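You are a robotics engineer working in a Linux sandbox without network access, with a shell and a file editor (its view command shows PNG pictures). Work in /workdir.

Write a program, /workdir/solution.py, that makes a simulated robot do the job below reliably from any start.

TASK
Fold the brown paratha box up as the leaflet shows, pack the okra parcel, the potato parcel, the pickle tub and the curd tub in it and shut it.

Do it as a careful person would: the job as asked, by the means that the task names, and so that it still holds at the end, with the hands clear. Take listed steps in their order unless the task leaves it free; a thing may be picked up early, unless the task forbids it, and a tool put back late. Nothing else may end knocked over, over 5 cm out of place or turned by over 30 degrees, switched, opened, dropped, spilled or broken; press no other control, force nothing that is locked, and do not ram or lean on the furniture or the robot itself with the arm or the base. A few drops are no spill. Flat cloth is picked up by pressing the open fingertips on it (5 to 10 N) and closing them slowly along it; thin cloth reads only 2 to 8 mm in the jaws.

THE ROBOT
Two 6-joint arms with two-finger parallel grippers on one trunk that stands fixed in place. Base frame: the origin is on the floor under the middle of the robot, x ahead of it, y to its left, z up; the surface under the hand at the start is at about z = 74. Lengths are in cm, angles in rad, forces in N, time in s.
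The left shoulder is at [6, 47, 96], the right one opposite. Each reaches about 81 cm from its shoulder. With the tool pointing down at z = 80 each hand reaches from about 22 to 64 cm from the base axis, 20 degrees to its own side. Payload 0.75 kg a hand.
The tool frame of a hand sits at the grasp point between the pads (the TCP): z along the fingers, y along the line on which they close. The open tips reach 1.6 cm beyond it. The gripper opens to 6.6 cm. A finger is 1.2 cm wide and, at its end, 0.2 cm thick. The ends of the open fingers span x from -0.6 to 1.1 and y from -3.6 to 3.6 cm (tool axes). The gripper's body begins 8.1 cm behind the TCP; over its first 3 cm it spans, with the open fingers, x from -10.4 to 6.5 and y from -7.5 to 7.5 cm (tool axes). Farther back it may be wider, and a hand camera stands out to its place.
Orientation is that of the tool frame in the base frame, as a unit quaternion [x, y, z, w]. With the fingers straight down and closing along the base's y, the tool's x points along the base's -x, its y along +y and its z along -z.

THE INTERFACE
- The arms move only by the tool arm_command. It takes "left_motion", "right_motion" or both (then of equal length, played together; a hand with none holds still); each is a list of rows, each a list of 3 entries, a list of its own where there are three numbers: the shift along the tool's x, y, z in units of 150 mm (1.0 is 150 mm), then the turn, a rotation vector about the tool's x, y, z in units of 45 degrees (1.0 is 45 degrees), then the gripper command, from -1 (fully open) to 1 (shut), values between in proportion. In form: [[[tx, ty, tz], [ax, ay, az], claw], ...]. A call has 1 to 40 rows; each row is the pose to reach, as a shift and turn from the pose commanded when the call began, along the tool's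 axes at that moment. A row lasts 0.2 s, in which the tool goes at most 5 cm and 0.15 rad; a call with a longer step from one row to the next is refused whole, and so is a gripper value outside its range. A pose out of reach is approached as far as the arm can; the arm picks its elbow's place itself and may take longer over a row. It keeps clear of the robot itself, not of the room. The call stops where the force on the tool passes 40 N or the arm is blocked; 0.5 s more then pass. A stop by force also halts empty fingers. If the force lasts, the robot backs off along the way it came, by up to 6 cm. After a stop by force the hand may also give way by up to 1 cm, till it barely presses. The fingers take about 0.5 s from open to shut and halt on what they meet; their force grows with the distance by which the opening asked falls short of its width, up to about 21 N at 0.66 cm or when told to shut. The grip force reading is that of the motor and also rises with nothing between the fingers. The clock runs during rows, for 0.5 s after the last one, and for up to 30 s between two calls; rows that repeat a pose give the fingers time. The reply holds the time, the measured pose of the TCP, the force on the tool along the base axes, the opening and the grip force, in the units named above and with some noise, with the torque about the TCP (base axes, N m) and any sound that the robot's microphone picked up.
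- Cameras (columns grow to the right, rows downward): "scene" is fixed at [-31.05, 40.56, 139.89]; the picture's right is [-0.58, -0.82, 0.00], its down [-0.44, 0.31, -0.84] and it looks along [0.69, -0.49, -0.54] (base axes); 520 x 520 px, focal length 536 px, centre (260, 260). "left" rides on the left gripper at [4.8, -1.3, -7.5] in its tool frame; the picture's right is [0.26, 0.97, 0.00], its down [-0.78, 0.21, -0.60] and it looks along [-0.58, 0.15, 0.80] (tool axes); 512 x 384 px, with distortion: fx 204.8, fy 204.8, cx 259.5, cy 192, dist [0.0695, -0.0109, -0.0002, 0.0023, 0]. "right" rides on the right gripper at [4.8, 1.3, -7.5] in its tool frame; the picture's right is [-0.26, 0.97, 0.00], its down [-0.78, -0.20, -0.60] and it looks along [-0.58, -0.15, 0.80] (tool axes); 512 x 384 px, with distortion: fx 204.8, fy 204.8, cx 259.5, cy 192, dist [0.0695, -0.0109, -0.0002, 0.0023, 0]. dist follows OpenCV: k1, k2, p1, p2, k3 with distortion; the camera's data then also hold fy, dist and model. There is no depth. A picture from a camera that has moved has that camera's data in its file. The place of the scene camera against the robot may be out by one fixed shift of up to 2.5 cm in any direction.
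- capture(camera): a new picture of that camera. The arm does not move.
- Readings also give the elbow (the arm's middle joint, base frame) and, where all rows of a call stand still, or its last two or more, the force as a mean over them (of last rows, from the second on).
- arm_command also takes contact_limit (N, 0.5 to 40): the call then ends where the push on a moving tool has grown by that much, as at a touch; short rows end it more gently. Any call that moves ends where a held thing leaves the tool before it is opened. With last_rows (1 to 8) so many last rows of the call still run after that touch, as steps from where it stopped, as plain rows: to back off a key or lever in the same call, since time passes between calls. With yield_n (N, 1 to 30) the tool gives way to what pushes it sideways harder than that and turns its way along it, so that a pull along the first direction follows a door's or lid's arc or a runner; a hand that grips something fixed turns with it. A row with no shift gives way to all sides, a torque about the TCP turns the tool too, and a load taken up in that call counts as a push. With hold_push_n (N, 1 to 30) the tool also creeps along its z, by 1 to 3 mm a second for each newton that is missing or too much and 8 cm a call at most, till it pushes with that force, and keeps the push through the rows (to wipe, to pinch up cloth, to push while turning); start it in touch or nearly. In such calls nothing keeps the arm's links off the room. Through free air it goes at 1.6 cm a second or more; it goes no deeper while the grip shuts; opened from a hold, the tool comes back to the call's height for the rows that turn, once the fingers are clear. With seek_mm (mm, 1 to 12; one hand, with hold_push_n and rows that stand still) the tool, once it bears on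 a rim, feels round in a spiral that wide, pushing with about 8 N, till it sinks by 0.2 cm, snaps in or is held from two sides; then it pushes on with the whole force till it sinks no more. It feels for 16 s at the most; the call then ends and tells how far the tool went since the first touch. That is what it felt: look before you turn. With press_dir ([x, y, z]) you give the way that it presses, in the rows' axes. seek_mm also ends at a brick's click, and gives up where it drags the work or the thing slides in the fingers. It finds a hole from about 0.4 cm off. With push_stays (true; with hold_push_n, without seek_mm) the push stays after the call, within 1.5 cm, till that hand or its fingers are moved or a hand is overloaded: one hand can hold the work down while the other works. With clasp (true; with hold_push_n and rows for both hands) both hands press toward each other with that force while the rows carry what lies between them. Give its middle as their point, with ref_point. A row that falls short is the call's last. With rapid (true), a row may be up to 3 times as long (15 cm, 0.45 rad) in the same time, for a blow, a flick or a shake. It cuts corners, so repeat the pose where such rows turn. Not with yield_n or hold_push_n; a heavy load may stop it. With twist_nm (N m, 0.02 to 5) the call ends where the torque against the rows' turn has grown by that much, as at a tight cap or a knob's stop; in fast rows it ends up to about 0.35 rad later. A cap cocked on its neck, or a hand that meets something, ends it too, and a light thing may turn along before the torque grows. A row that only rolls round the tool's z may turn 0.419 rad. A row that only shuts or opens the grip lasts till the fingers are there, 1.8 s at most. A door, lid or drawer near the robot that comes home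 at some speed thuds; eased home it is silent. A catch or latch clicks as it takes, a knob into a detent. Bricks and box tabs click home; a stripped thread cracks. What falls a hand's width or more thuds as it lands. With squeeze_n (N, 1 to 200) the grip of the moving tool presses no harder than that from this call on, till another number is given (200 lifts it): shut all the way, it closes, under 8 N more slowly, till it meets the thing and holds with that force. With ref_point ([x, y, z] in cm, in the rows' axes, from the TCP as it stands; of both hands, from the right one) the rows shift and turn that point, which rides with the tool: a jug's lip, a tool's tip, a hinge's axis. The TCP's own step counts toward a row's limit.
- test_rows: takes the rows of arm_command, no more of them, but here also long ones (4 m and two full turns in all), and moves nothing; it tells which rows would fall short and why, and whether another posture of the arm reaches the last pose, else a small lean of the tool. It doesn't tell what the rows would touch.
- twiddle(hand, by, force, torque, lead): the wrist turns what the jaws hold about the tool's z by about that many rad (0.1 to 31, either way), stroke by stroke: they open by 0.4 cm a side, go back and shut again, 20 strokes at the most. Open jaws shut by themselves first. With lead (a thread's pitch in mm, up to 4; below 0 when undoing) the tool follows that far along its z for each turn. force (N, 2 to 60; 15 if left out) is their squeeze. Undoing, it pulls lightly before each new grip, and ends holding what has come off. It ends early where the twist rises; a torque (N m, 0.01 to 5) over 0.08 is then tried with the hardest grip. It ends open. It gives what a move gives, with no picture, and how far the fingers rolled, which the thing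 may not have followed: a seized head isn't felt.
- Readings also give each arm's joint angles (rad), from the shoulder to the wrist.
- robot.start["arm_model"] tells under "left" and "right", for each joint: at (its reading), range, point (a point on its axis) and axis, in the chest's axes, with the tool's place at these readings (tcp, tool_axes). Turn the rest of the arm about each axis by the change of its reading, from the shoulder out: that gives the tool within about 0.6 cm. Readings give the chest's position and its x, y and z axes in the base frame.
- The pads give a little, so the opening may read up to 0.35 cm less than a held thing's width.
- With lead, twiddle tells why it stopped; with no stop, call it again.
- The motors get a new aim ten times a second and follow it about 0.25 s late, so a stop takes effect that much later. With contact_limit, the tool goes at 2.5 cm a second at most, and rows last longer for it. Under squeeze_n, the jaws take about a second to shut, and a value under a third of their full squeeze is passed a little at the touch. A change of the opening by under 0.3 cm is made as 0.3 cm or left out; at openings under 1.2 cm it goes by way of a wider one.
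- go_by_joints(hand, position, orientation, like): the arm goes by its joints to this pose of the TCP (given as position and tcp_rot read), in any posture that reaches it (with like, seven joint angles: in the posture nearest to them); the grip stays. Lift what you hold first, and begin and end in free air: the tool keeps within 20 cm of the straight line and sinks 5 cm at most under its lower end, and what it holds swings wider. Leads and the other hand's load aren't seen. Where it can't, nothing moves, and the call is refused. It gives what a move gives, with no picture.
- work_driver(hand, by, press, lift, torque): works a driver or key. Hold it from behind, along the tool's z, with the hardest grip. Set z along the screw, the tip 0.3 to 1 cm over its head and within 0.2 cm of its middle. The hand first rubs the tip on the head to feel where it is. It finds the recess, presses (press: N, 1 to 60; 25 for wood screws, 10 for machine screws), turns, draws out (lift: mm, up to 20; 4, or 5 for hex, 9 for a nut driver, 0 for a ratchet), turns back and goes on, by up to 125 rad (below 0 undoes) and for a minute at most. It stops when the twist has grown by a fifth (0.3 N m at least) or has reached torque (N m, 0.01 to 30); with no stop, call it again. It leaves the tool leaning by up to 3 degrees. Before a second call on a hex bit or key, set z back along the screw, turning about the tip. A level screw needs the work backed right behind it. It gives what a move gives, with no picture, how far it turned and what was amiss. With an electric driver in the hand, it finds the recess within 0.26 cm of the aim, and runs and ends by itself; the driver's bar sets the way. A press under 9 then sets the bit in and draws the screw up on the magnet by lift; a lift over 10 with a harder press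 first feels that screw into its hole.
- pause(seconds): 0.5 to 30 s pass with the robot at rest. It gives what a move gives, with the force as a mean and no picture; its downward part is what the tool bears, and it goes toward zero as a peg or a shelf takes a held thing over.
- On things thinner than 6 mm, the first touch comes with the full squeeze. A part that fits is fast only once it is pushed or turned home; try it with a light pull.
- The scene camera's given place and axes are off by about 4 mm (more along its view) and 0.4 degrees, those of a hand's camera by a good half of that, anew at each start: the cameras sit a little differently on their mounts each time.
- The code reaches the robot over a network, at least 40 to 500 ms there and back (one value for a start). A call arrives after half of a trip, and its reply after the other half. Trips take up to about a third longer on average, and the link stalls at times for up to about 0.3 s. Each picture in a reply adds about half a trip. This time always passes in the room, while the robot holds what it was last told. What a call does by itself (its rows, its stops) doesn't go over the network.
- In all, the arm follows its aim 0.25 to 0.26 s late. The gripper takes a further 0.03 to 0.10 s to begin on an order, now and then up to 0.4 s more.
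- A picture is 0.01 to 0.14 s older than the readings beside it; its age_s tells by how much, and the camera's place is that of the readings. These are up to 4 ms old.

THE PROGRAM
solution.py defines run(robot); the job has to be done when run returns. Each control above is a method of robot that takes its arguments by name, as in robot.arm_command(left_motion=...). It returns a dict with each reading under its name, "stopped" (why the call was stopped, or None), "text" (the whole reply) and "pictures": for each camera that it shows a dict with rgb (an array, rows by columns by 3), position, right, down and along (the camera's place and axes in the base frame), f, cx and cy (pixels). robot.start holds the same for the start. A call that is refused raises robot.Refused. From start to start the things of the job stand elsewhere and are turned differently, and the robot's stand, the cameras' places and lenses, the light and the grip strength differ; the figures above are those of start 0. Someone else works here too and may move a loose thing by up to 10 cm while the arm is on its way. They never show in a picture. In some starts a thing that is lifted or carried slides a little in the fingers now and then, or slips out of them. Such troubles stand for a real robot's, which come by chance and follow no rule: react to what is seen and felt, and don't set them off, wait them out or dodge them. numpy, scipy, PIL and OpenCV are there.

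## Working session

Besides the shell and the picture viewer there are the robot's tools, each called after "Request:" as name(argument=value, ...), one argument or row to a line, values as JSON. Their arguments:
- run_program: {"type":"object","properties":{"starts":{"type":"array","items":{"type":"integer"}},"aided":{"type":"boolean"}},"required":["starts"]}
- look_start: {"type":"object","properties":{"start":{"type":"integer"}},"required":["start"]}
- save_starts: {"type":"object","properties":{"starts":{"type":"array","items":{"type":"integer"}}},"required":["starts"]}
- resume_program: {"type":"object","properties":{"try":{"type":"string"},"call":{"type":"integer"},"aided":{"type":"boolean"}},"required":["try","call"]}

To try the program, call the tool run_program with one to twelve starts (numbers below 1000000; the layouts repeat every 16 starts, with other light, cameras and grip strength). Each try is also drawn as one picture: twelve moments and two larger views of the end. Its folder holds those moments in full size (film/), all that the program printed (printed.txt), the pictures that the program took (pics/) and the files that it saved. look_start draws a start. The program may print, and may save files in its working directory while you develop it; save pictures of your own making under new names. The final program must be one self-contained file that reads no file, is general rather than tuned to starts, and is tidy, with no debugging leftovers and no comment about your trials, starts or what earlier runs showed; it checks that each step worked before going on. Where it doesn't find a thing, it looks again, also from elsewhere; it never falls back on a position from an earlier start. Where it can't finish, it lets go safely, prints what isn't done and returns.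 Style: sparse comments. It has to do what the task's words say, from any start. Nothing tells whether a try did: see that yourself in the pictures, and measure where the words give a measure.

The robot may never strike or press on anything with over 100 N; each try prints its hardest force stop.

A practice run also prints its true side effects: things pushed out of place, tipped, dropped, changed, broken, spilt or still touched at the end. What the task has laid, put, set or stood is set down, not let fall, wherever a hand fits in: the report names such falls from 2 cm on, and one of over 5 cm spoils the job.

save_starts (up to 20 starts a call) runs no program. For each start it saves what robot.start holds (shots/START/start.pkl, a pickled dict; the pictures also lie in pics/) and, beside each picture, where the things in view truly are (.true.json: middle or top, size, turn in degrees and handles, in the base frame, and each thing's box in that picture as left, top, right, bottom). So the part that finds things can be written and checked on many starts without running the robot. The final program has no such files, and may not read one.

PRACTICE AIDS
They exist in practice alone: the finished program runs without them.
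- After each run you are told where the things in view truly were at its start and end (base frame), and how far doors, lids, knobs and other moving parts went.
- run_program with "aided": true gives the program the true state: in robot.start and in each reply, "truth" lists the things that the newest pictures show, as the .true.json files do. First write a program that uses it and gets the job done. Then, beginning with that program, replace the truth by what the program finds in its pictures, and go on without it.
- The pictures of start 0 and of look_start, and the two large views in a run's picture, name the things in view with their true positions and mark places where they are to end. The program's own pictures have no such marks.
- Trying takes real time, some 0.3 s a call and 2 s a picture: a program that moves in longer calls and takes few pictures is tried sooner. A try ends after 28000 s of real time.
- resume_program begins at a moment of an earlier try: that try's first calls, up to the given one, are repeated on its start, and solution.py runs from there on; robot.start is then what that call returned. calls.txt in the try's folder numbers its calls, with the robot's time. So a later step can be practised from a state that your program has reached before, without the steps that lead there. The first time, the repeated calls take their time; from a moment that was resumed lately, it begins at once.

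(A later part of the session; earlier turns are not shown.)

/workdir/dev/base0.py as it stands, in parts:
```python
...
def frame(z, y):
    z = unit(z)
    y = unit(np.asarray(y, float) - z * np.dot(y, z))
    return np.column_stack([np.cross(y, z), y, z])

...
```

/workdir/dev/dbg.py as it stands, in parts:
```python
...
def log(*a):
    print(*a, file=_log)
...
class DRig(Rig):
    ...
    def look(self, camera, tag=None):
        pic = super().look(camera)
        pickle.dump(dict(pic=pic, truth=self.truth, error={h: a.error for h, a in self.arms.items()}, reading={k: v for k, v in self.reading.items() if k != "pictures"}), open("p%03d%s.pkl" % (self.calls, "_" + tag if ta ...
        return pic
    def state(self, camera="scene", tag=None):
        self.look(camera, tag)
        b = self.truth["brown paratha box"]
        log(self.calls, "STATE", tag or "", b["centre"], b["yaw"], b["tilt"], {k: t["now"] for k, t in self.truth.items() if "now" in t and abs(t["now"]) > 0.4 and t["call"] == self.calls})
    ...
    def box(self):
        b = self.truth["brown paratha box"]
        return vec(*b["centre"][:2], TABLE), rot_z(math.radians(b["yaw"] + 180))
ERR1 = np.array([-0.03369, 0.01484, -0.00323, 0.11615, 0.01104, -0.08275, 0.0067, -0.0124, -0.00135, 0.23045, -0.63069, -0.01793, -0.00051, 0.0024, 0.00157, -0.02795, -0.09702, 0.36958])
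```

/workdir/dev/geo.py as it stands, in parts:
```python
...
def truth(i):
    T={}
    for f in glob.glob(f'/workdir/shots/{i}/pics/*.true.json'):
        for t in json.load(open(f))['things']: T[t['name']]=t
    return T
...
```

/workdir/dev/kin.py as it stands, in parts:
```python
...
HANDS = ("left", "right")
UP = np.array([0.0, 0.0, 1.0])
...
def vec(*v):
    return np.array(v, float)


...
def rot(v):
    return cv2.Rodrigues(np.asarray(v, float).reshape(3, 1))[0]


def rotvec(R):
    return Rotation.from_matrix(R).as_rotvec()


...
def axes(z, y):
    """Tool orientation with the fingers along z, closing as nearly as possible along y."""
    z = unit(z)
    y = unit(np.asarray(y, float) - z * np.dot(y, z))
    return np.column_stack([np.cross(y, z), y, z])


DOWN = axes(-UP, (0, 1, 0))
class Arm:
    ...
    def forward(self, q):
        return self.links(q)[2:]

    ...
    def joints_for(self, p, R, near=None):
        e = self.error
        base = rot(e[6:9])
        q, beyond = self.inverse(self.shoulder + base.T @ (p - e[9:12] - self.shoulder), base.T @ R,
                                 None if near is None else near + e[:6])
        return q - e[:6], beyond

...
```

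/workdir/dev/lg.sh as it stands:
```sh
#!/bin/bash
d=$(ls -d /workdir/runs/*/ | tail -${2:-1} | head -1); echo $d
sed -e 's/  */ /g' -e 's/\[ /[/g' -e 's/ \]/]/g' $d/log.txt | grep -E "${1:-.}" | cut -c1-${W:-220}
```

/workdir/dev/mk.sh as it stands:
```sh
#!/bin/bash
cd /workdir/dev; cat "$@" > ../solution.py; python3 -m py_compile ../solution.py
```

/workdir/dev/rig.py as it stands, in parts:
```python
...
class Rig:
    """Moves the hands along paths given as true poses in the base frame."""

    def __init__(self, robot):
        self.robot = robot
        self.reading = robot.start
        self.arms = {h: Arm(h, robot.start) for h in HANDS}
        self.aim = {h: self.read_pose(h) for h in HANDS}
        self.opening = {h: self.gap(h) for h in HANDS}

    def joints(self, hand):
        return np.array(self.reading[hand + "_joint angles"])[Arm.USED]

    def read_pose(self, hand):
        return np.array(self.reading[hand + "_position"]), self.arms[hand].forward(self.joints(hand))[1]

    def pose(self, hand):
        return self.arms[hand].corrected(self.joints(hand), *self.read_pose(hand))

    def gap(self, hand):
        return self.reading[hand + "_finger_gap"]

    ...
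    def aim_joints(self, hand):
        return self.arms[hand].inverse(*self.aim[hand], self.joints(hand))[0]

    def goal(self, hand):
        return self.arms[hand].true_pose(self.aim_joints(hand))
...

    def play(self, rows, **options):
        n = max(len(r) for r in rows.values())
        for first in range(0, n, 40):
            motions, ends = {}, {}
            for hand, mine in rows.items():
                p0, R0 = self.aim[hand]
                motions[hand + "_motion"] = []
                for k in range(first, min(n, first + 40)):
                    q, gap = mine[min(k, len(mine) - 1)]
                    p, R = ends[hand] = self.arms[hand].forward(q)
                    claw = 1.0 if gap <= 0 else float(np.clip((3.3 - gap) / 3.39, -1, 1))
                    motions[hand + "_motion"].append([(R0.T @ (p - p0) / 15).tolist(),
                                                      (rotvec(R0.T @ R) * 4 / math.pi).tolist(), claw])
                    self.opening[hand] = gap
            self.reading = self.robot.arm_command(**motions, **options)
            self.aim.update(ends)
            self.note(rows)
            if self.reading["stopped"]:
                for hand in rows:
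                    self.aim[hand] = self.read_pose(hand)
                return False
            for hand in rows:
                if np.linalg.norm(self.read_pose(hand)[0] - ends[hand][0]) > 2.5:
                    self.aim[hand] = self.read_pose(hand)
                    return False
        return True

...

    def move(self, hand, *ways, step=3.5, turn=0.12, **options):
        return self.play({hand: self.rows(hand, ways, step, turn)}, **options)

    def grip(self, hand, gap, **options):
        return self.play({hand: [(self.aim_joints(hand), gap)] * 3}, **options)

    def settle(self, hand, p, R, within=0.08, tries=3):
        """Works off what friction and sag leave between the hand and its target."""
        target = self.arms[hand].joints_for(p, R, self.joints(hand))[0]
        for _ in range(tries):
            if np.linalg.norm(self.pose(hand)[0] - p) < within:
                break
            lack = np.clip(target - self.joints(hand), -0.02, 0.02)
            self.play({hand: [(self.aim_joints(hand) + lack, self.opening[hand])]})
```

```bash
cd /workdir/dev; python3 - <<'EOF'
s=open('rig.py').read()
s=s.replace('''        self.opening = {h: self.gap(h) for h in HANDS}
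''','''        self.opening = {h: self.gap(h) for h in HANDS}
        self.lead = {h: np.zeros(6) for h in HANDS}
''')
s=s.replace('''    """Moves the hands along paths given as true poses in the base frame."""
''','''    """Moves the hands along paths given as true poses in the base frame."""

    FRICTION = np.array([0.004, 0.010, 0.008, 0.009, 0.011, 0.011])
''')
s=s.replace('''self.joints(hand))[0]

    def goal''','''self.joints(hand))[0] - self.lead[hand]

    def goal''')
s=s.replace('''                p0, R0 = self.aim[hand]
''','''                p0, R0 = self.aim[hand]
                last = self.aim_joints(hand)
''')
s=s.replace('''                    p, R = ends[hand] = self.arms[hand].forward(q)
''','''                    self.lead[hand] = np.clip(self.lead[hand] + 3 * (q - last), -self.FRICTION, self.FRICTION)
                    last = q
                    p, R = ends[hand] = self.arms[hand].forward(q + self.lead[hand])
''')
s=s.replace('''            if self.reading["stopped"]:
                for hand in rows:
                    self.aim[hand] = self.read_pose(hand)
                return False
            for hand in rows:
                if np.linalg.norm(self.read_pose(hand)[0] - ends[hand][0]) > 2.5:
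                    self.aim[hand] = self.read_pose(hand)
                    return False
''','''            short = [h for h in rows if self.reading["stopped"] or h + " hand out of reach" in self.reading["text"]]
            for hand in short:
                self.aim[hand], self.lead[hand] = self.read_pose(hand), np.zeros(6)
            if short:
                return False
''')
s=s.replace("step=3.5, turn=0.12","step=3.5, turn=0.09")
open('rig.py','w').write(s)
EOF
cat > e4.py <<'EOF'
def tipped(point, R, y):
    return point - R @ vec(0.4, y, 1.55)
def run(robot):
    r = DRig(robot); h = "right"
    r.arms[h].error = ERR1
    r.move("left", ((25, 30, 105), DOWN))
    r.look("scene")
    for Y, lean, press, sq in [(0, -2.2, 0.3, 8), (3, -2.8, 0.5, 14), (-3, -2.0, 0.5, 20)]:
        log("=====", Y, lean, press, sq)
        c, B = r.box()
        n = B[:, 0]; t = B[:, 1]
        H = c + 9.6 * n + Y * t
        def R(a):  # a>0: hand leans inward, outer tip lifts
            return rot(np.cross(n, UP) * math.radians(a)) @ axes(-UP, -n)
        def inner(d, z, a, gap):
            return tipped(H - d * n + UP * z, R(a), gap / 2), R(a), gap
        def tips():
            p, S = r.pose(h); g = r.gap(h)
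            log("     tips", [(B.T @ (p + S @ vec(x, s * g / 2, 1.55) - H))[[0, 2]] for s in (1, -1) for x in (-.1, .9)])
        r.move(h, inner(1.0, 4, lean, 6.6), squeeze_n=200)
        r.move(h, inner(1.0, 0.7, lean, 6.6))
        r.settle(h, *inner(1.0, 0.7, lean, 6.6)[:2]); tips()
        g, G = r.goal(h)
        r.move(h, (g - UP * (0.5 + press), G), step=0.4); tips()
        r.grip(h, 0, squeeze_n=sq); tips()
        for a in (6, 6):
            g, G = r.goal(h); S = rot(np.cross(n, UP) * math.radians(a))
            piv = g + G @ vec(0.4, r.gap(h) / 2, 1.55)
            r.move(h, (piv + S @ (g - piv), S @ G), turn=0.04); tips()
        r.state(h)
        r.grip(h, 6.6)
        g, G = r.goal(h)
        r.move(h, (g + UP * 4, G))
        r.state(h)
EOF
./mk.sh kin.py rig.py dbg.py e4.py
```

```text
(no output)
```

Request:
run_program(
  starts=[1],
  aided=true,
)

```text
start 1: the program ran to its end; ended at 57 s after 38 calls; force stops 0; side effects: none; picture: runs/008_start1/film.png
truly, at the start (base frame, cm): brown paratha box middle [32.5, -30.1, 74.1], turned -174.0 degrees; okra parcel middle [46.1, 9.1, 75.6], turned 133.0 degrees; brown paratha box inside top [32.5, -30.2, 74.2], turned -174.0 degrees; potato parcel middle [41.4, 14.1, 75.6], turned 135.0 degrees; pickle tub middle [37.4, 0.5, 75.8], turned 134.0 degrees; curd tub middle [32.4, 5.7, 75.8], turned 134.0 degrees; brown paratha box left side middle [44.7, -28.9, 74.1], turned to 0.0 degrees (shut 90.0, open 0.0); brown paratha box front wall middle [31.2, -17.6, 74.1], turned to -0.0 degrees (shut 90.0, open 0.0); brown paratha box left front ear middle [43.3, -16.3, 74.1], turned to -0.0 degrees (shut 90.0, open 0.0); brown paratha box wall top middle [30.9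, -14.8, 74.1], turned to -0.0 degrees (shut 90.0, open 0.0); brown paratha box inner wall middle [30.6, -12.0, 74.1], turned to -0.0 degrees (shut 90.0, open 0.0); brown paratha box back wall middle [33.8, -42.6, 74.1], turned to -0.0 degrees (shut 90.0, open 0.0); brown paratha box right side middle [20.4, -31.4, 74.1], turned to 0.0 degrees (shut 90.0, open 0.0); brown paratha box left back ear middle [45.9, -41.3, 74.1], turned to 0.0 degrees (shut 90.0, open 0.0); order tray middle [40.3, 8.3, 74.6], turned 134.0 degrees; leaflet middle [65.2, -33.4, 87.3], turned -88.0 degrees
truly, at the end (base frame, cm): brown paratha box middle [23.7, -32.1, 74.1], turned -169.0 degrees; okra parcel middle [46.1, 9.1, 75.6], turned 133.0 degrees; brown paratha box inside top [23.7, -32.2, 74.2], turned -169.0 degrees; potato parcel middle [41.4, 14.1, 75.6], turned 135.0 degrees; pickle tub middle [37.4, 0.5, 75.8], turned 134.0 degrees; curd tub middle [32.4, 5.7, 75.8], turned 134.0 degrees; brown paratha box left side middle [35.7, -29.8, 74.1], turned to -0.0 degrees (shut 90.0, open 0.0); brown paratha box left back ear middle [38.0, -42.1, 74.1], turned to 0.5 degrees (shut 90.0, open 0.0); brown paratha box left front ear middle [33.3, -17.4, 74.1], turned to 0.4 degrees (shut 90.0, open 0.0); brown paratha box back wall middle [26.0, -44.4, 74.1], turned to -0.0 degrees (shut 90.0, open 0.0); brown paratha box front wall middle [21.4, -19.7, 74.1], turned to 0.0 degrees (shut 90.0, open 0.0); brown paratha box left lid wing middle [39.5, -54.7, 74.1], turned to 0.1 degrees (shut 90.0, open 0.0); brown paratha box wall top middle [20.8, -16.9, 74.1], turned to 0.0 degrees (shut 90.0, open 0.0); brown paratha box inner wall middle [20.3, -14.2, 74.1], turned to 0.0 degrees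 (shut 90.0, open 0.0); leaflet middle [65.2, -33.4, 87.3], turned -88.0 degrees; brown paratha box lid middle [28.3, -56.4, 74.1], turned to 0.0 degrees (shut 90.0, open 0.0)
truly, parts that move: brown paratha box left side turns from 90 (shut) to 0 (open) degrees: 0 at the start, 0 to 2.1 on the way, -0 at the end; brown paratha box front wall turns from 90 (shut) to 0 (open) degrees: -0 at the start, -0 to 0.5 on the way, 0 at the end; brown paratha box left front ear turns from 90 (shut) to 0 (open) degrees: -0 at the start, -0 to 0.8 on the way, 0.4 at the end; brown paratha box wall top turns from 90 (shut) to 0 (open) degrees: -0 at the start, -0 to 0.1 on the way, 0 at the end; brown paratha box inner wall turns from 90 (shut) to 0 (open) degrees: -0 at the start, -0 to 0.1 on the way, 0 at the end; brown paratha box back wall turns from 90 (shut) to 0 (open) degrees: -0 at the start, -0 to 0.2 on the way, -0 at the end; brown paratha box right side turns from 90 (shut) to 0 (open) degrees: 0 at the start, 0 to 0 on the way, -0 at the end; brown paratha box left back ear turns from 90 (shut) to 0 (open) degrees: 0 at the start, 0 to 0.5 on the way, 0.5 at the end
```

```bash
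cd /workdir; dev/lg.sh | sed 's/array//g'
```

```text
/workdir/runs/008_start1/
1 t2.0 l 7 at [24.82 30.18 105.14] err [-0.18 0.18 0.14] [-0. -0.2 -0.4] F [2.7 -3. 0.7] gap 6.59 0.1 | [32.5, -30.1, 74.1] -174.0 0 
===== 0 -2.2 0.3 8
3 t6.8 r 19 at [44.58 -28.43 79.4] err [0.23 0.02 -0.03] [0.1 -0.4 0.7] F [-4.1 -1.6 1.1] gap 6.59 0.0 | [32.5, -30.1, 74.1] -174.0 0 
4 t7.6 r 1 at [44.39 -28.56 76.11] err [0.04 -0.11 -0.01] [-0. -0.3 0.7] F [0.5 0.6 1.3] gap 6.59 0.1 | [32.5, -30.1, 74.1] -174.0 0 
5 t8.5 r 1 at [44.26 -28.41 76.16] err [-0.08 -0.07 -0.05] [-0.1 0.6 -0.9] F [-2.6 -1.5 2.1] gap 6.59 0.0 | [32.5, -30.1, 74.1] -174.0 0 
6 t9.4 r 1 at [44.48 -28.43 75.94] err [0.02 -0.06 -0.25] [-0.1 0. 0.7] F [3. 2. -2.1] gap 6.59 0.0 | [32.5, -30.1, 74.1] -174.0 0 
7 t10.3 r 1 at [43.81 -28.46 75.97] err [-0.5 -0.08 -0.43] [-0.3 1.3 -0.5] F [2.7 2.2 -3.9] gap 6.59 0.1 | [32.5, -30.1, 74.1] -174.0 0 
 tips [([-1.56, 0.63]), ([-1.58, 0.63]), ([5.01, 0.23]), ([4.99, 0.23])]
8 t11.3 r 2 at [44.11 -28.33 75.7] err [-0.19 0.06 0.1] [0.1 0.5 -1.1] F [-3.9 -2.8 8.5] gap 6.56 0.1 | [32.5, -30.1, 74.1] -174.0 0 
 tips [([-1.21, 0.31]), ([-1.24, 0.3]), ([5.34, -0.]), ([5.31, -0.01])]
9 t17.4 r 3 at [44.51 -28.29 75.66] err [0.2 0.09 0.06] [0.6 -0.2 -0.8] F [3.1 0.8 6.2] gap 4.38 5.6 | [32.0, -30.3, 74.1] -173.0 0 
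 tips [([0.3 , 0.18]), ([0.27, 0.17]), ([4.67, 0.04]), ([4.65, 0.03])]
10 t19.5 r 3 at [44.15 -28.3 75.84] err [0.01 0.1 0.01] [0. -0.3 -0.1] F [-0.2 -1.2 -0.8] gap 2.53 0.1 | [32.4, -30.1, 74.1] -174.0 0 
 tips [([1.03, 0.2]), ([1.02, 0.2]), ([3.55, 0.39]), ([3.54, 0.38])]
11 t20.8 r 3 at [43.94 -28.31 75.8] err [-0.02 0.12 -0.15] [-0.1 0. -0.1] F [3.6 2.1 -3.6] gap 0.0 11.9 | [32.8, -30.0, 74.1] -174.0 0 
 tips [([2.23, 0.27]), ([2.22, 0.26]), ([2.23, 0.27]), ([2.22, 0.26])]
12 STATE [32.8, -30.0, 74.1] -174.0 0 {}
13 t22.7 r 3 at [44.26 -28.24 76.35] err [0.3 0.19 0.4] [0.4 -0.8 0.2] F [1.4 -0.4 1.5] gap 6.46 0.0 | [30.4, -30.3, 74.1] -174.0 0 
14 t23.8 r 2 at [43.76 -28.4 79.66] err [-0.2 0.03 -0.28] [-0.3 0.7 0.3] F [0.4 0.6 -2.5] gap 6.46 0.2 | [30.3, -30.4, 74.1] -174.0 0 
15 STATE [30.3, -30.4, 74.1] -174.0 0 {}
===== 3 -2.8 0.5 14
16 t25.5 r 3 at [41.73 -25.68 79.44] err [-0.12 0.09 0.05] [0.2 0.4 0.5] F [-3.7 -4.1 -0.2] gap 6.46 0.1 | [30.3, -30.4, 74.1] -174.0 0 
17 t26.4 r 1 at [41.83 -25.57 76.16] err [-0.02 0.2 0.07] [0.3 0.2 0.4] F [0.8 -0.4 1.1] gap 6.46 0.0 | [30.3, -30.4, 74.1] -174.0 0 
18 t27.3 r 1 at [41.93 -25.91 75.87] err [0.07 0.08 -0.09] [-0.1 -0. -0.2] F [0.4 0.2 1.1] gap 6.46 0.0 | [30.3, -30.4, 74.1] -174.0 0 
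19 t28.1 r 1 at [41.47 -25.91 75.92] err [-0.35 -0.12 -0.29] [-0.3 1. 0.2] F [-0.9 -0.2 -2.3] gap 6.46 0.6 | [30.2, -30.4, 74.1] -173.0 0 
20 t29.0 r 1 at [42.33 -25.61 76.19] err [0.13 0.01 -0.22] [-0.3 0.1 -0.2] F [1. 1.1 -3.3] gap 6.46 0.0 | [30.2, -30.4, 74.1] -173.0 0 
 tips [([-0.42, 0.75]), ([-0.43, 0.75]), ([6.04, 0.53]), ([6.03, 0.54])]
21 t30.3 r 3 at [42.67 -25.33 75.69] err [0.47 0.29 0.28] [0.2 -1.1 -0.] F [-0.9 -1.6 3.7] gap 6.46 0.4 | [30.2, -30.4, 74.1] -173.0 0 
 tips [([-0.01, 0.18]), ([-0.02, 0.17]), ([6.45, 0.11]), ([6.44, 0.1])]
22 t35.0 r 3 at [42.94 -25.2 75.72] err [0.75 0.41 0.31] [0.5 -1.4 0.1] F [-0.5 -1. 5.7] gap 0.0 11.0 | [29.4, -30.6, 74.1] -172.0 0 
 tips [([3.51, 0.17]), ([3.51, 0.16]), ([3.51, 0.17]), ([3.51, 0.16])]
23 t36.2 r 3 at [42.49 -25.37 75.73] err [0.45 0.26 0.31] [0.3 -1. 0.] F [4.5 2.7 0.8] gap 0.0 10.9 | [29.1, -30.7, 74.1] -172.0 0 
 tips [([3.19, 0.18]), ([3.19, 0.18]), ([3.19, 0.18]), ([3.19, 0.18])]
24 t37.6 r 3 at [42.28 -25.4 75.73] err [0.41 0.25 0.34] [0.3 -0.8 -0.1] F [4.3 2.4 2.2] gap 0.0 10.9 | [29.1, -30.7, 74.1] -172.0 0 
 tips [([3.14, 0.21]), ([3.13, 0.2]), ([3.14, 0.21]), ([3.13, 0.2])]
25 STATE [29.1, -30.7, 74.1] -172.0 0 {'left front ear': 0.8}
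26 t39.5 r 3 at [42.72 -25.33 76.42] err [0.84 0.32 1.02] [0.9 -1.9 -0.1] F [4.1 0.5 6.2] gap 6.46 0.0 | [27.1, -31.2, 74.1] -171.0 0 
27 t40.6 r 2 at [41.66 -25.67 79.06] err [-0.22 -0.03 -0.33] [-0.4 1. 0.1] F [0.3 -0.3 -4.7] gap 6.53 0.1 | [26.7, -31.4, 74.1] -171.0 0 
28 STATE [26.7, -31.4, 74.1] -171.0 0 {'left front ear': 0.7}
===== -3 -2.0 0.5 20
29 t42.1 r 3 at [38.62 -32.06 79.32] err [-0.29 0.04 -0.11] [0.1 0.8 -0.1] F [4. 2. -3.8] gap 6.53 0.0 | [26.7, -31.4, 74.1] -171.0 0 
30 t43.1 r 1 at [38.9 -32.04 76.12] err [-0.01 0.06 -0.01] [0.3 -0. 0.] F [0.1 0.3 1.9] gap 6.53 0.0 | [26.7, -31.4, 74.1] -171.0 0 
 tips [([-0.96, 0.69]), ([-0.96, 0.68]), ([5.56, 0.47]), ([5.56, 0.46])]
31 t44.4 r 3 at [38.91 -31.99 75.62] err [-0.01 0.11 0.48] [0.5 -0.3 -0.2] F [-7.7 -3.9 21.1] gap 6.46 0.0 | [26.7, -31.4, 74.1] -171.0 0 
 tips [([-0.91, 0.16]), ([-0.91, 0.16]), ([5.55, -0.03]), ([5.55, -0.03])]
32 t50.5 r 3 at [39.62 -31.87 75.74] err [0.71 0.23 0.61] [1.1 -1.2 -0.3] F [1.4 -0.4 16.] gap 4.13 17.8 | [26.6, -31.4, 74.1] -171.0 0 ls=2
 tips [([1.01, 0.21]), ([1. , 0.2]), ([5.14, 0.17]), ([5.13, 0.15])]
33 t52.5 r 3 at [39.05 -31.85 75.9] err [0.3 0.28 0.55] [0.3 -0.9 -0.] F [0. -1.1 1.5] gap 1.09 0.1 | [26.3, -31.5, 74.1] -171.0 0 
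 tips [([2.12, 0.31]), ([2.12, 0.31]), ([3.2, 0.4]), ([3.2, 0.4])]
34 t53.7 r 3 at [38.91 -31.91 75.72] err [0.32 0.24 0.33] [0.5 -0.4 -0.1] F [3.2 1.9 1.7] gap 0.0 25.4 | [26.3, -31.5, 74.1] -171.0 0 
 tips [([2.66, 0.19]), ([2.66, 0.19]), ([2.66, 0.19]), ([2.66, 0.19])]
35 STATE [26.3, -31.5, 74.1] -171.0 0 {'left front ear': 0.6, 'left back ear': 0.5}
36 t55.6 r 3 at [39.47 -31.62 76.41] err [0.88 0.53 1.03] [1.2 -2. 0.3] F [4.8 1.5 7.5] gap 6.4 0.1 | [24.1, -32.0, 74.1] -169.0 0 
37 t56.7 r 2 at [38.44 -32.06 79.36] err [-0.14 0.09 -0.03] [-0.3 0.5 0.2] F [-0.7 -0.7 -3.1] gap 6.46 0.0 | [23.7, -32.1, 74.1] -169.0 0 
38 STATE [23.7, -32.1, 74.1] -169.0 0 {'left back ear': 0.5}
```

```bash
cd /workdir/dev; python3 - <<'EOF'
s=open('rig.py').read()
a=s.index('    def settle(')
s=s[:a]+'''    def settle(self, hand, p, R, within=0.1, tries=3):
        """Works off what friction and sag leave between the hand and its target."""
        target = self.arms[hand].joints_for(p, R, self.joints(hand))[0]
        for _ in range(tries):
            lack = np.clip(target - self.joints(hand), -0.02, 0.02)
            here, turned = self.pose(hand)
            if np.linalg.norm(here - p) + 10 * np.linalg.norm(rotvec(turned.T @ R)) < 2 * within:
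                break
            self.play({hand: [(self.aim_joints(hand) + 0.8 * lack, self.opening[hand])]}, lead=False)

'''
s=s.replace("def play(self, rows, **options):","def play(self, rows, lead=True, **options):")
s=s.replace("self.lead[hand] + 3 * (q - last)","self.lead[hand] + 2 * lead * (q - last)")
open('rig.py','w').write(s)
EOF
cat > e4.py <<'EOF'
def tipped(point, R, y):
    return point - R @ vec(0.4, y, 1.55)
def run(robot):
    r = DRig(robot); h = "right"
    r.arms[h].error = ERR1
    r.move("left", ((25, 30, 105), DOWN))
    r.look("scene")
    for Y, lean, press, sq, gp in [(0, -2.2, 0.5, 200, 5.6), (2, -2.2, 0.5, 200, 5.3), (-2, -2.2, 0.5, 6, 5.3)]:
        log("=====", Y, lean, press, sq)
        c, B = r.box()
        n = B[:, 0]; t = B[:, 1]
        H = c + 9.6 * n + Y * t
        def R(a):  # a>0: hand leans inward, outer tip lifts
            return rot(np.cross(n, UP) * math.radians(a)) @ axes(-UP, -n)
        def inner(d, z, a, gap):
            return tipped(H - d * n + UP * z, R(a), gap / 2), R(a), gap
        def tips():
            p, S = r.pose(h); g = r.gap(h)
            log("     tips", [(B.T @ (p + S @ vec(x, s * g / 2, 1.55) - H))[[0, 2]] for s in (1, -1) for x in (-.1, .9)])
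        r.move(h, inner(1.0, 4, lean, 6.6), squeeze_n=200)
        r.move(h, inner(1.0, 0.7, lean, 6.6))
        r.settle(h, *inner(1.0, 0.7, lean, 6.6)[:2]); tips()
        g, G = r.goal(h)
        r.move(h, (g - UP * (0.5 + press), G), step=0.4); tips()
        r.grip(h, gp, squeeze_n=sq); tips()
        for a in (6, 6, 10):
            g, G = r.goal(h); S = rot(np.cross(n, UP) * math.radians(a))
            piv = g + G @ vec(0.4, r.gap(h) / 2, 1.55)
            r.move(h, (piv + S @ (g - piv), S @ G), turn=0.06); tips()
        r.state(h)
        g, G = r.goal(h)
        r.move(h, (g + UP * 0.6, G, 6.6))
        r.move(h, (g + UP * 4 + n, G))
        r.state(h)
        if r.truth["left side"]["now"] > 3: break
EOF
./mk.sh kin.py rig.py dbg.py e4.py
```

```text
(no output)
```

Request:
run_program(
  starts=[1],
  aided=true,
)

```text
start 1: the program ran to its end; ended at 48 s after 43 calls; force stops 0; side effects: none; picture: runs/009_start1/film.png
truly, at the start (base frame, cm): brown paratha box middle [32.5, -30.1, 74.1], turned -174.0 degrees; okra parcel middle [46.1, 9.1, 75.6], turned 133.0 degrees; brown paratha box inside top [32.5, -30.2, 74.2], turned -174.0 degrees; potato parcel middle [41.4, 14.1, 75.6], turned 135.0 degrees; pickle tub middle [37.4, 0.5, 75.8], turned 134.0 degrees; curd tub middle [32.4, 5.7, 75.8], turned 134.0 degrees; brown paratha box left side middle [44.7, -28.9, 74.1], turned to 0.0 degrees (shut 90.0, open 0.0); brown paratha box front wall middle [31.2, -17.6, 74.1], turned to -0.0 degrees (shut 90.0, open 0.0); brown paratha box left front ear middle [43.3, -16.3, 74.1], turned to -0.0 degrees (shut 90.0, open 0.0); brown paratha box wall top middle [30.9, -14.8, 74.1], turned to -0.0 degrees (shut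 90.0, open 0.0); brown paratha box inner wall middle [30.6, -12.0, 74.1], turned to -0.0 degrees (shut 90.0, open 0.0); brown paratha box back wall middle [33.8, -42.6, 74.1], turned to -0.0 degrees (shut 90.0, open 0.0); brown paratha box right side middle [20.4, -31.4, 74.1], turned to 0.0 degrees (shut 90.0, open 0.0); brown paratha box left back ear middle [45.9, -41.3, 74.1], turned to 0.0 degrees (shut 90.0, open 0.0); order tray middle [40.3, 8.3, 74.6], turned 134.0 degrees; leaflet middle [65.2, -33.4, 87.3], turned -88.0 degrees
truly, at the end (base frame, cm): brown paratha box middle [30.6, -30.6, 74.1], turned -172.0 degrees; okra parcel middle [46.1, 9.1, 75.6], turned 133.0 degrees; brown paratha box inside top [30.6, -30.7, 74.2], turned -172.0 degrees; potato parcel middle [41.4, 14.1, 75.6], turned 135.0 degrees; pickle tub middle [37.4, 0.5, 75.8], turned 134.0 degrees; curd tub middle [32.4, 5.7, 75.8], turned 134.0 degrees; brown paratha box left side middle [42.7, -28.9, 74.2], turned to 2.5 degrees (shut 90.0, open 0.0); brown paratha box left back ear middle [44.4, -41.3, 74.2], turned to 0.3 degrees (shut 90.0, open 0.0); brown paratha box left front ear middle [40.9, -16.4, 74.2], turned to 0.4 degrees (shut 90.0, open 0.0); brown paratha box back wall middle [32.3, -43.1, 74.1], turned to 0.0 degrees (shut 90.0, open 0.0); brown paratha box front wall middle [28.9, -18.2, 74.1], turned to 0.1 degrees (shut 90.0, open 0.0); leaflet middle [65.2, -33.4, 87.3], turned -88.0 degrees; brown paratha box wall top middle [28.5, -15.3, 74.1], turned to -0.0 degrees (shut 90.0, open 0.0); brown paratha box inner wall middle [28.1, -12.6, 74.1], turned to -0.0 degrees (shut 90.0, open 0.0); brown paratha box left lid wing middle [45.3, -54.0, 74.1], turned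 to 0.1 degrees (shut 90.0, open 0.0); brown paratha box lid middle [34.0, -55.1, 74.1], turned to -0.0 degrees (shut 90.0, open 0.0)
truly, parts that move: brown paratha box left side turns from 90 (shut) to 0 (open) degrees: 0 at the start, 0 to 13.3 on the way, 2.5 at the end; brown paratha box front wall turns from 90 (shut) to 0 (open) degrees: -0 at the start, -0 to 0.1 on the way, 0.1 at the end; brown paratha box left front ear turns from 90 (shut) to 0 (open) degrees: -0 at the start, -0 to 0.4 on the way, 0.4 at the end; brown paratha box wall top turns from 90 (shut) to 0 (open) degrees: -0 at the start, -0 to -0 on the way, -0 at the end; brown paratha box inner wall turns from 90 (shut) to 0 (open) degrees: -0 at the start, -0 to -0 on the way, -0 at the end; brown paratha box back wall turns from 90 (shut) to 0 (open) degrees: -0 at the start, -0 to 0.1 on the way, 0 at the end; brown paratha box right side turns from 90 (shut) to 0 (open) degrees: 0 at the start, 0 to 0 on the way, -0 at the end; brown paratha box left back ear turns from 90 (shut) to 0 (open) degrees: 0 at the start, 0 to 0.3 on the way, 0.3 at the end
```

```bash
cd /workdir; dev/lg.sh | sed 's/array//g'
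```

```text
/workdir/runs/009_start1/
1 t2.0 l 7 at [24.84 30.2 105.16] err [-0.16 0.2 0.16] [-0.2 -0. -0.3] F [2.7 -2.8 0.8] gap 6.59 0.1 | [32.5, -30.1, 74.1] -174.0 0 
===== 0 -2.2 0.5 200
3 t6.8 r 19 at [44.57 -28.45 79.36] err [0.22 0. -0.07] [0. -0.3 0.7] F [-3.9 -1.8 0.7] gap 6.59 0.1 | [32.5, -30.1, 74.1] -174.0 0 
4 t7.7 r 1 at [44.53 -28.52 76.16] err [0.19 -0.06 0.03] [-0.1 -0.2 0.6] F [0.5 -0.6 1.] gap 6.59 0.2 | [32.5, -30.1, 74.1] -174.0 0 
5 t8.5 r 1 at [44.5 -28.49 76.06] err [0.23 -0.09 -0.08] [-0.1 -0.3 0.8] F [-1.2 0.1 1.9] gap 6.59 0.0 | [32.5, -30.1, 74.1] -174.0 0 
6 t9.4 r 1 at [44.43 -28.52 76.02] err [0.23 -0.15 -0.2] [-0.1 -0.5 1.] F [0.9 1. 0.4] gap 6.59 0.0 | [32.5, -30.1, 74.1] -174.0 0 
 tips [([-0.91, 0.59]), ([-0.91, 0.59]), ([5.67, 0.35]), ([5.68, 0.35])]
7 t10.7 r 3 at [44.48 -28.49 75.61] err [0.28 -0.12 0.39] [-0. -0.6 0.6] F [-6. -2.7 12.5] gap 6.53 0.1 | [32.5, -30.1, 74.1] -174.0 0 
 tips [([-0.83, 0.17]), ([-0.84, 0.17]), ([5.69, -0.05]), ([5.69, -0.05])]
8 t12.2 r 3 at [44.54 -28.49 75.61] err [0.34 -0.12 0.39] [0.1 -0.7 0.5] F [-3.1 -2.1 12.9] gap 5.82 9.2 | [32.7, -30.1, 74.1] -174.0 0 
 tips [([-0.41, 0.15]), ([-0.42, 0.15]), ([5.4 , -0.04]), ([5.4 , -0.04])]
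9 t13.2 r 2 at [44.42 -28.48 75.93] err [0.38 -0.1 0.41] [-0. -0.5 0.3] F [2.5 -0.7 7.] gap 5.66 4.6 | [32.7, -30.1, 74.1] -174.0 0 ls=7
 tips [([-0.29, 0.19]), ([-0.3 , 0.19]), ([5.35, 0.58]), ([5.35, 0.58])]
10 t14.3 r 2 at [44.2 -28.51 76.2] err [0.36 -0.11 0.4] [-0.2 -0.4 -0.] F [0.5 -0.6 7.6] gap 5.54 0.5 | [32.7, -30.1, 74.1] -174.0 0 
 tips [([-0.26, 0.2]), ([-0.27, 0.2]), ([5.2 , 1.15]), ([5.19, 1.15])]
11 t15.8 r 3 at [43.8 -28.57 76.63] err [0.34 -0.12 0.43] [0.3 -0.4 -0.5] F [0.4 -1.2 7.1] gap 5.5 0.2 | [32.7, -30.0, 74.1] -174.0 0 
 tips [([-0.25, 0.24]), ([-0.27, 0.22]), ([4.92, 2.11]), ([4.9, 2.1])]
12 STATE [32.7, -30.0, 74.1] -174.0 0 {}
13 t17.4 r 1 at [43.31 -28.49 76.78] err [-0.15 -0.05 -0.02] [-0.4 0.6 0.1] F [2.8 0.7 -1.8] gap 6.5 0.1 | [32.0, -30.1, 74.1] -174.0 0 
14 t18.5 r 2 at [44.28 -28.4 79.94] err [-0.17 -0.06 -0.26] [-0.6 0.8 0.1] F [-0.5 0.3 -3.5] gap 6.53 0.1 | [32.0, -30.2, 74.1] -174.0 0 
15 STATE [32.0, -30.2, 74.1] -174.0 0 {}
===== 2 -2.2 0.5 200
16 t20.4 r 5 at [43.48 -26.54 79.35] err [-0.16 0.02 -0.07] [0.2 0.4 0.2] F [-4.5 -2.2 1.6] gap 6.53 0.1 | [32.0, -30.2, 74.1] -174.0 0 
17 t21.3 r 1 at [43.78 -26.35 76.21] err [0.14 0.22 0.09] [0.4 0.1 0.] F [0.5 0.5 1.8] gap 6.53 0.1 | [32.0, -30.2, 74.1] -174.0 0 
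18 t22.2 r 1 at [43.66 -26.49 75.99] err [0.15 0.21 -0.04] [0.7 -0. 0.1] F [1. 0.8 1.2] gap 6.53 0.0 | [32.0, -30.2, 74.1] -174.0 0 
19 t23.1 r 1 at [43.61 -26.64 75.96] err [0.09 0.14 -0.18] [0.5 0. 0.2] F [-1.1 -1.2 1.1] gap 6.53 0.0 | [32.0, -30.2, 74.1] -174.0 0 
20 t23.9 r 1 at [43.56 -26.68 75.95] err [0.04 -0.01 -0.29] [0.4 0.2 0.3] F [-1.5 -0.9 1.3] gap 6.53 0.0 | [32.0, -30.2, 74.1] -174.0 0 
 tips [([-1.06, 0.54]), ([-1.06, 0.54]), ([5.46, 0.27]), ([5.46, 0.27])]
21 t25.2 r 3 at [43.54 -26.69 75.62] err [0.02 -0.02 0.39] [0.2 0.3 -0.1] F [-7.5 -4.3 15.1] gap 6.4 0.0 | [32.0, -30.2, 74.1] -174.0 0 
 tips [([-1.02, 0.21]), ([-1.02, 0.22]), ([5.37, -0.06]), ([5.37, -0.06])]
22 t26.5 r 3 at [43.75 -26.65 75.62] err [0.23 0.02 0.38] [0.7 -0.2 -0.2] F [-3.6 -2.9 14.6] gap 5.34 4.5 | [31.9, -30.2, 74.1] -173.0 0 
 tips [([-0.26, 0.16]), ([-0.27, 0.16]), ([5.08, -0.02]), ([5.07, -0.02])]
23 t27.6 r 2 at [43.58 -26.68 75.89] err [0.22 0.01 0.38] [0. -0.1 -0.1] F [1.2 -0.3 8.2] gap 5.31 3.6 | [31.9, -30.2, 74.1] -173.0 0 ls=6
 tips [([-0.25, 0.16]), ([-0.26, 0.17]), ([5.04, 0.52]), ([5.04, 0.53])]
24 t28.6 r 2 at [43.36 -26.7 76.15] err [0.19 0.01 0.38] [-0.1 -0.3 -0.] F [-0.5 -0.7 7.6] gap 5.25 1.4 | [31.9, -30.2, 74.1] -173.0 0 
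 tips [([-0.25, 0.17]), ([-0.25, 0.18]), ([4.92, 1.08]), ([4.92, 1.09])]
25 t29.9 r 3 at [43.02 -26.71 76.55] err [0.23 0.03 0.41] [0.1 -0.2 -0.2] F [-1.8 -0.8 8.5] gap 5.22 0.3 | [31.9, -30.2, 74.1] -174.0 0 
 tips [([-0.2 , 0.21]), ([-0.21, 0.21]), ([4.71, 1.99]), ([4.7 , 1.99])]
26 STATE [31.9, -30.2, 74.1] -174.0 0 {}
27 t31.6 r 1 at [42.69 -26.78 76.8] err [-0.1 -0.03 0.05] [-0.4 0.2 0.] F [3.9 1.9 -0.7] gap 6.5 0.0 | [31.3, -30.4, 74.1] -173.0 0 
28 t32.6 r 2 at [43.65 -26.73 79.9] err [-0.14 -0.1 -0.25] [-0.3 0.5 0.4] F [-0.3 0.1 -3.6] gap 6.5 0.1 | [31.3, -30.4, 74.1] -173.0 0 
29 STATE [31.3, -30.4, 74.1] -173.0 0 {}
===== -2 -2.2 0.5 6
30 t34.6 r 5 at [43.25 -30.46 79.47] err [-0.11 0.08 0.05] [0. 0.4 0.2] F [-4.3 -1.4 1.1] gap 6.5 0.2 | [31.3, -30.4, 74.1] -173.0 0 
31 t35.4 r 1 at [43.45 -30.39 76.19] err [0.09 0.15 0.06] [0.4 -0.1 0.4] F [0.7 0.9 1.6] gap 6.5 0.2 | [31.3, -30.4, 74.1] -173.0 0 
32 t36.3 r 1 at [43.46 -30.49 76.02] err [0.15 0.1 -0.06] [0.5 -0.3 -0.1] F [0.1 -1.2 1.1] gap 6.5 0.1 | [31.3, -30.4, 74.1] -173.0 0 
33 t37.2 r 1 at [43.45 -30.5 76.01] err [0.24 0.09 -0.16] [0.7 -0.4 -0.4] F [0.7 0.4 0.5] gap 6.5 0.1 | [31.3, -30.4, 74.1] -173.0 0 
34 t38.1 r 1 at [43.31 -30.56 75.99] err [0.19 0.03 -0.27] [0.7 -0.2 -0.3] F [-0.3 0.1 -0.2] gap 6.5 0.1 | [31.3, -30.4, 74.1] -173.0 0 
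 tips [([-1.01, 0.58]), ([-1.01, 0.58]), ([5.48, 0.31]), ([5.48, 0.31])]
35 t39.3 r 3 at [43.3 -30.6 75.66] err [0.18 -0.01 0.4] [0.6 -0.2 -0.4] F [-7.1 -2.6 13.8] gap 6.43 0.0 | [31.3, -30.4, 74.1] -173.0 0 
 tips [([-0.99, 0.25]), ([-0.99, 0.25]), ([5.43, -0.02]), ([5.43, -0.02])]
36 t41.2 r 3 at [43.6 -30.55 75.63] err [0.49 0.05 0.37] [0.8 -0.7 -0.4] F [1.1 0.9 6.8] gap 5.41 5.2 | [31.3, -30.4, 74.1] -173.0 0 
 tips [([-0.16, 0.17]), ([-0.17, 0.17]), ([5.24, -0.01]), ([5.24, -0.01])]
37 t42.3 r 2 at [43.4 -30.53 75.92] err [0.45 0.08 0.38] [0.2 -1. -0.3] F [5.3 0.8 3.3] gap 5.41 4.6 | [31.3, -30.4, 74.1] -173.0 0 ls=7
 tips [([-0.19, 0.17]), ([-0.19, 0.18]), ([5.21, 0.58]), ([5.21, 0.59])]
38 t43.7 r 2 at [43.21 -30.57 76.2] err [0.45 0.06 0.39] [0.4 -0.9 -0.3] F [2.4 0.1 2.3] gap 5.38 3.1 | [31.3, -30.4, 74.1] -173.0 0 ls=13
 tips [([-0.17, 0.19]), ([-0.17, 0.2]), ([5.12, 1.15]), ([5.12, 1.16])]
39 t44.9 r 3 at [42.75 -30.63 76.6] err [0.36 0.05 0.41] [0.6 -0.6 -0.8] F [3.4 -0.2 2.9] gap 5.25 0.0 | [31.3, -30.4, 74.1] -173.0 0 ls=2
 tips [([-0.2 , 0.25]), ([-0.21, 0.25]), ([4.73, 2.05]), ([4.72, 2.05])]
40 STATE [31.3, -30.4, 74.1] -173.0 0 {'left side': 2.3}
41 t46.1 r 1 at [42.26 -30.69 76.77] err [-0.13 -0.01 -0.02] [-0.2 0.4 0.1] F [3.7 1.4 -1.4] gap 6.5 0.2 | [30.7, -30.6, 74.1] -172.0 0 ls=2
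42 t47.1 r 2 at [43.17 -30.55 79.97] err [-0.2 0.01 -0.23] [-0.2 0.5 0.3] F [-0.1 -0.2 -2.7] gap 6.53 0.2 | [30.6, -30.6, 74.1] -172.0 0 ls=2
43 STATE [30.6, -30.6, 74.1] -172.0 0 {'left side': 2.5}
```

```bash
cd /workdir/dev; cat > e4.py <<'EOF'
def tipped(point, R, y):
    return point - R @ vec(0.4, y, 1.55)
def run(robot):
    r = DRig(robot); h = "right"
    r.arms[h].error = ERR1
    r.move("left", ((25, 30, 105), DOWN))
    r.look("scene")
    c, B = r.box()
    n = B[:, 0]; t = B[:, 1]
    H = c + 9.6 * n
    def R(a):  # a>0: hand leans inward, outer tip lifts
        return rot(np.cross(n, UP) * math.radians(a)) @ rot(n * 0.0) @ axes(-UP, -n)
    def inner(d, z, a, gap):
        return tipped(H - d * n + UP * z, R(a), gap / 2), R(a), gap
    def tips():
        p, S = r.pose(h); g = r.gap(h)
        log("     tips", [(B.T @ (p + S @ vec(.4, s * g / 2, 1.55) - H))[[0, 2]] for s in (1, -1)], r.joints(h))
    def away():
        nonlocal H
        p, S = r.pose(h)
        r.move(h, (p + UP * 0.3, S))
        r.move(h, (p + UP * 0.6, S, 6.6))
        r.move(h, (p + UP * 7, S))
        r.state(h)
        H = r.box()[0] + 9.6 * n
    lean = -2.0
    r.move(h, inner(1.0, 4, lean, 6.6))
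    r.move(h, inner(1.0, 0.7, lean, 6.6))
    r.move(h, inner(1.0, -0.35, lean, 6.6), step=0.4); tips()
    r.grip(h, 5.7, squeeze_n=5); tips()
    for a in (8, 16, 24, 32):
        r.move(h, (*inner(0.3, -0.35, a, 5.4)[:2], 4.7 if a > 8 else 5.1), turn=0.06); tips()
    away()
    robot.pause(seconds=10)
    r.state(h)
    # push the flap with the inner tip on the base, hand upright
    r.move(h, inner(0.5, 7, 0, 6.6))
    r.move(h, inner(0.5, 1, 0, 6.6))
    r.move(h, inner(0.5, -0.1, 2, 6.6), step=0.4)
    for g in (5.2, 4.6, 4.0, 3.0, 2.0, 1.3):
        r.move(h, inner(0.5, -0.1, 3, g), inner(0.5, -0.1, 3, g), squeeze_n=6); tips()
    r.state(h)
    away()
EOF
./mk.sh kin.py rig.py dbg.py e4.py
```

```text
(no output)
```

Request:
run_program(
  starts=[1],
  aided=true,
)

```text
start 1: the program ran to its end; ended at 50 s after 30 calls; force stops 0; side effects: none; picture: runs/010_start1/film.png
truly, at the start (base frame, cm): brown paratha box middle [32.5, -30.1, 74.1], turned -174.0 degrees; okra parcel middle [46.1, 9.1, 75.6], turned 133.0 degrees; brown paratha box inside top [32.5, -30.2, 74.2], turned -174.0 degrees; potato parcel middle [41.4, 14.1, 75.6], turned 135.0 degrees; pickle tub middle [37.4, 0.5, 75.8], turned 134.0 degrees; curd tub middle [32.4, 5.7, 75.8], turned 134.0 degrees; brown paratha box left side middle [44.7, -28.9, 74.1], turned to 0.0 degrees (shut 90.0, open 0.0); brown paratha box front wall middle [31.2, -17.6, 74.1], turned to -0.0 degrees (shut 90.0, open 0.0); brown paratha box left front ear middle [43.3, -16.3, 74.1], turned to -0.0 degrees (shut 90.0, open 0.0); brown paratha box wall top middle [30.9, -14.8, 74.1], turned to -0.0 degrees (shut 90.0, open 0.0); brown paratha box inner wall middle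 [30.6, -12.0, 74.1], turned to -0.0 degrees (shut 90.0, open 0.0); brown paratha box back wall middle [33.8, -42.6, 74.1], turned to -0.0 degrees (shut 90.0, open 0.0); brown paratha box right side middle [20.4, -31.4, 74.1], turned to 0.0 degrees (shut 90.0, open 0.0); brown paratha box left back ear middle [45.9, -41.3, 74.1], turned to 0.0 degrees (shut 90.0, open 0.0); order tray middle [40.3, 8.3, 74.6], turned 134.0 degrees; leaflet middle [65.2, -33.4, 87.3], turned -88.0 degrees
truly, at the end (base frame, cm): brown paratha box middle [33.6, -29.7, 74.1], turned -175.0 degrees; okra parcel middle [46.1, 9.1, 75.6], turned 133.0 degrees; brown paratha box inside top [33.6, -29.8, 74.2], turned -175.0 degrees; potato parcel middle [41.4, 14.1, 75.6], turned 135.0 degrees; pickle tub middle [37.4, 0.5, 75.8], turned 134.0 degrees; curd tub middle [32.4, 5.7, 75.8], turned 134.0 degrees; brown paratha box left side middle [45.7, -28.5, 74.1], turned to 0.5 degrees (shut 90.0, open 0.0); brown paratha box left front ear middle [44.5, -15.9, 74.1], turned to 0.0 degrees (shut 90.0, open 0.0); brown paratha box left back ear middle [46.9, -41.0, 74.1], turned to 0.2 degrees (shut 90.0, open 0.0); brown paratha box front wall middle [32.4, -17.1, 74.1], turned to 0.0 degrees (shut 90.0, open 0.0); brown paratha box back wall middle [34.8, -42.2, 74.1], turned to 0.0 degrees (shut 90.0, open 0.0); brown paratha box wall top middle [32.1, -14.3, 74.1], turned to -0.0 degrees (shut 90.0, open 0.0); brown paratha box inner wall middle [31.9, -11.5, 74.1], turned to -0.0 degrees (shut 90.0, open 0.0); leaflet middle [65.2, -33.4, 87.3], turned -88.0 degrees; brown paratha box right side middle [21.4, -30.8, 74.1], turned to 0.0 degrees (shut 90.0, open 0.0); brown paratha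 box right front ear middle [20.3, -18.2, 74.1], turned to -0.0 degrees (shut 90.0, open 0.0)
truly, parts that move: brown paratha box left side turns from 90 (shut) to 0 (open) degrees: 0 at the start, 0 to 0.5 on the way, 0.5 at the end; brown paratha box front wall turns from 90 (shut) to 0 (open) degrees: -0 at the start, -0 to -0 on the way, 0 at the end; brown paratha box left front ear turns from 90 (shut) to 0 (open) degrees: -0 at the start, -0 to -0 on the way, 0 at the end; brown paratha box wall top turns from 90 (shut) to 0 (open) degrees: -0 at the start, -0 to -0 on the way, -0 at the end; brown paratha box inner wall turns from 90 (shut) to 0 (open) degrees: -0 at the start, -0 to -0 on the way, -0 at the end; brown paratha box back wall turns from 90 (shut) to 0 (open) degrees: -0 at the start, -0 to 0.1 on the way, 0 at the end; brown paratha box right side turns from 90 (shut) to 0 (open) degrees: 0 at the start, 0 to 0.1 on the way, 0 at the end; brown paratha box left back ear turns from 90 (shut) to 0 (open) degrees: 0 at the start, 0 to 0.2 on the way, 0.2 at the end
```

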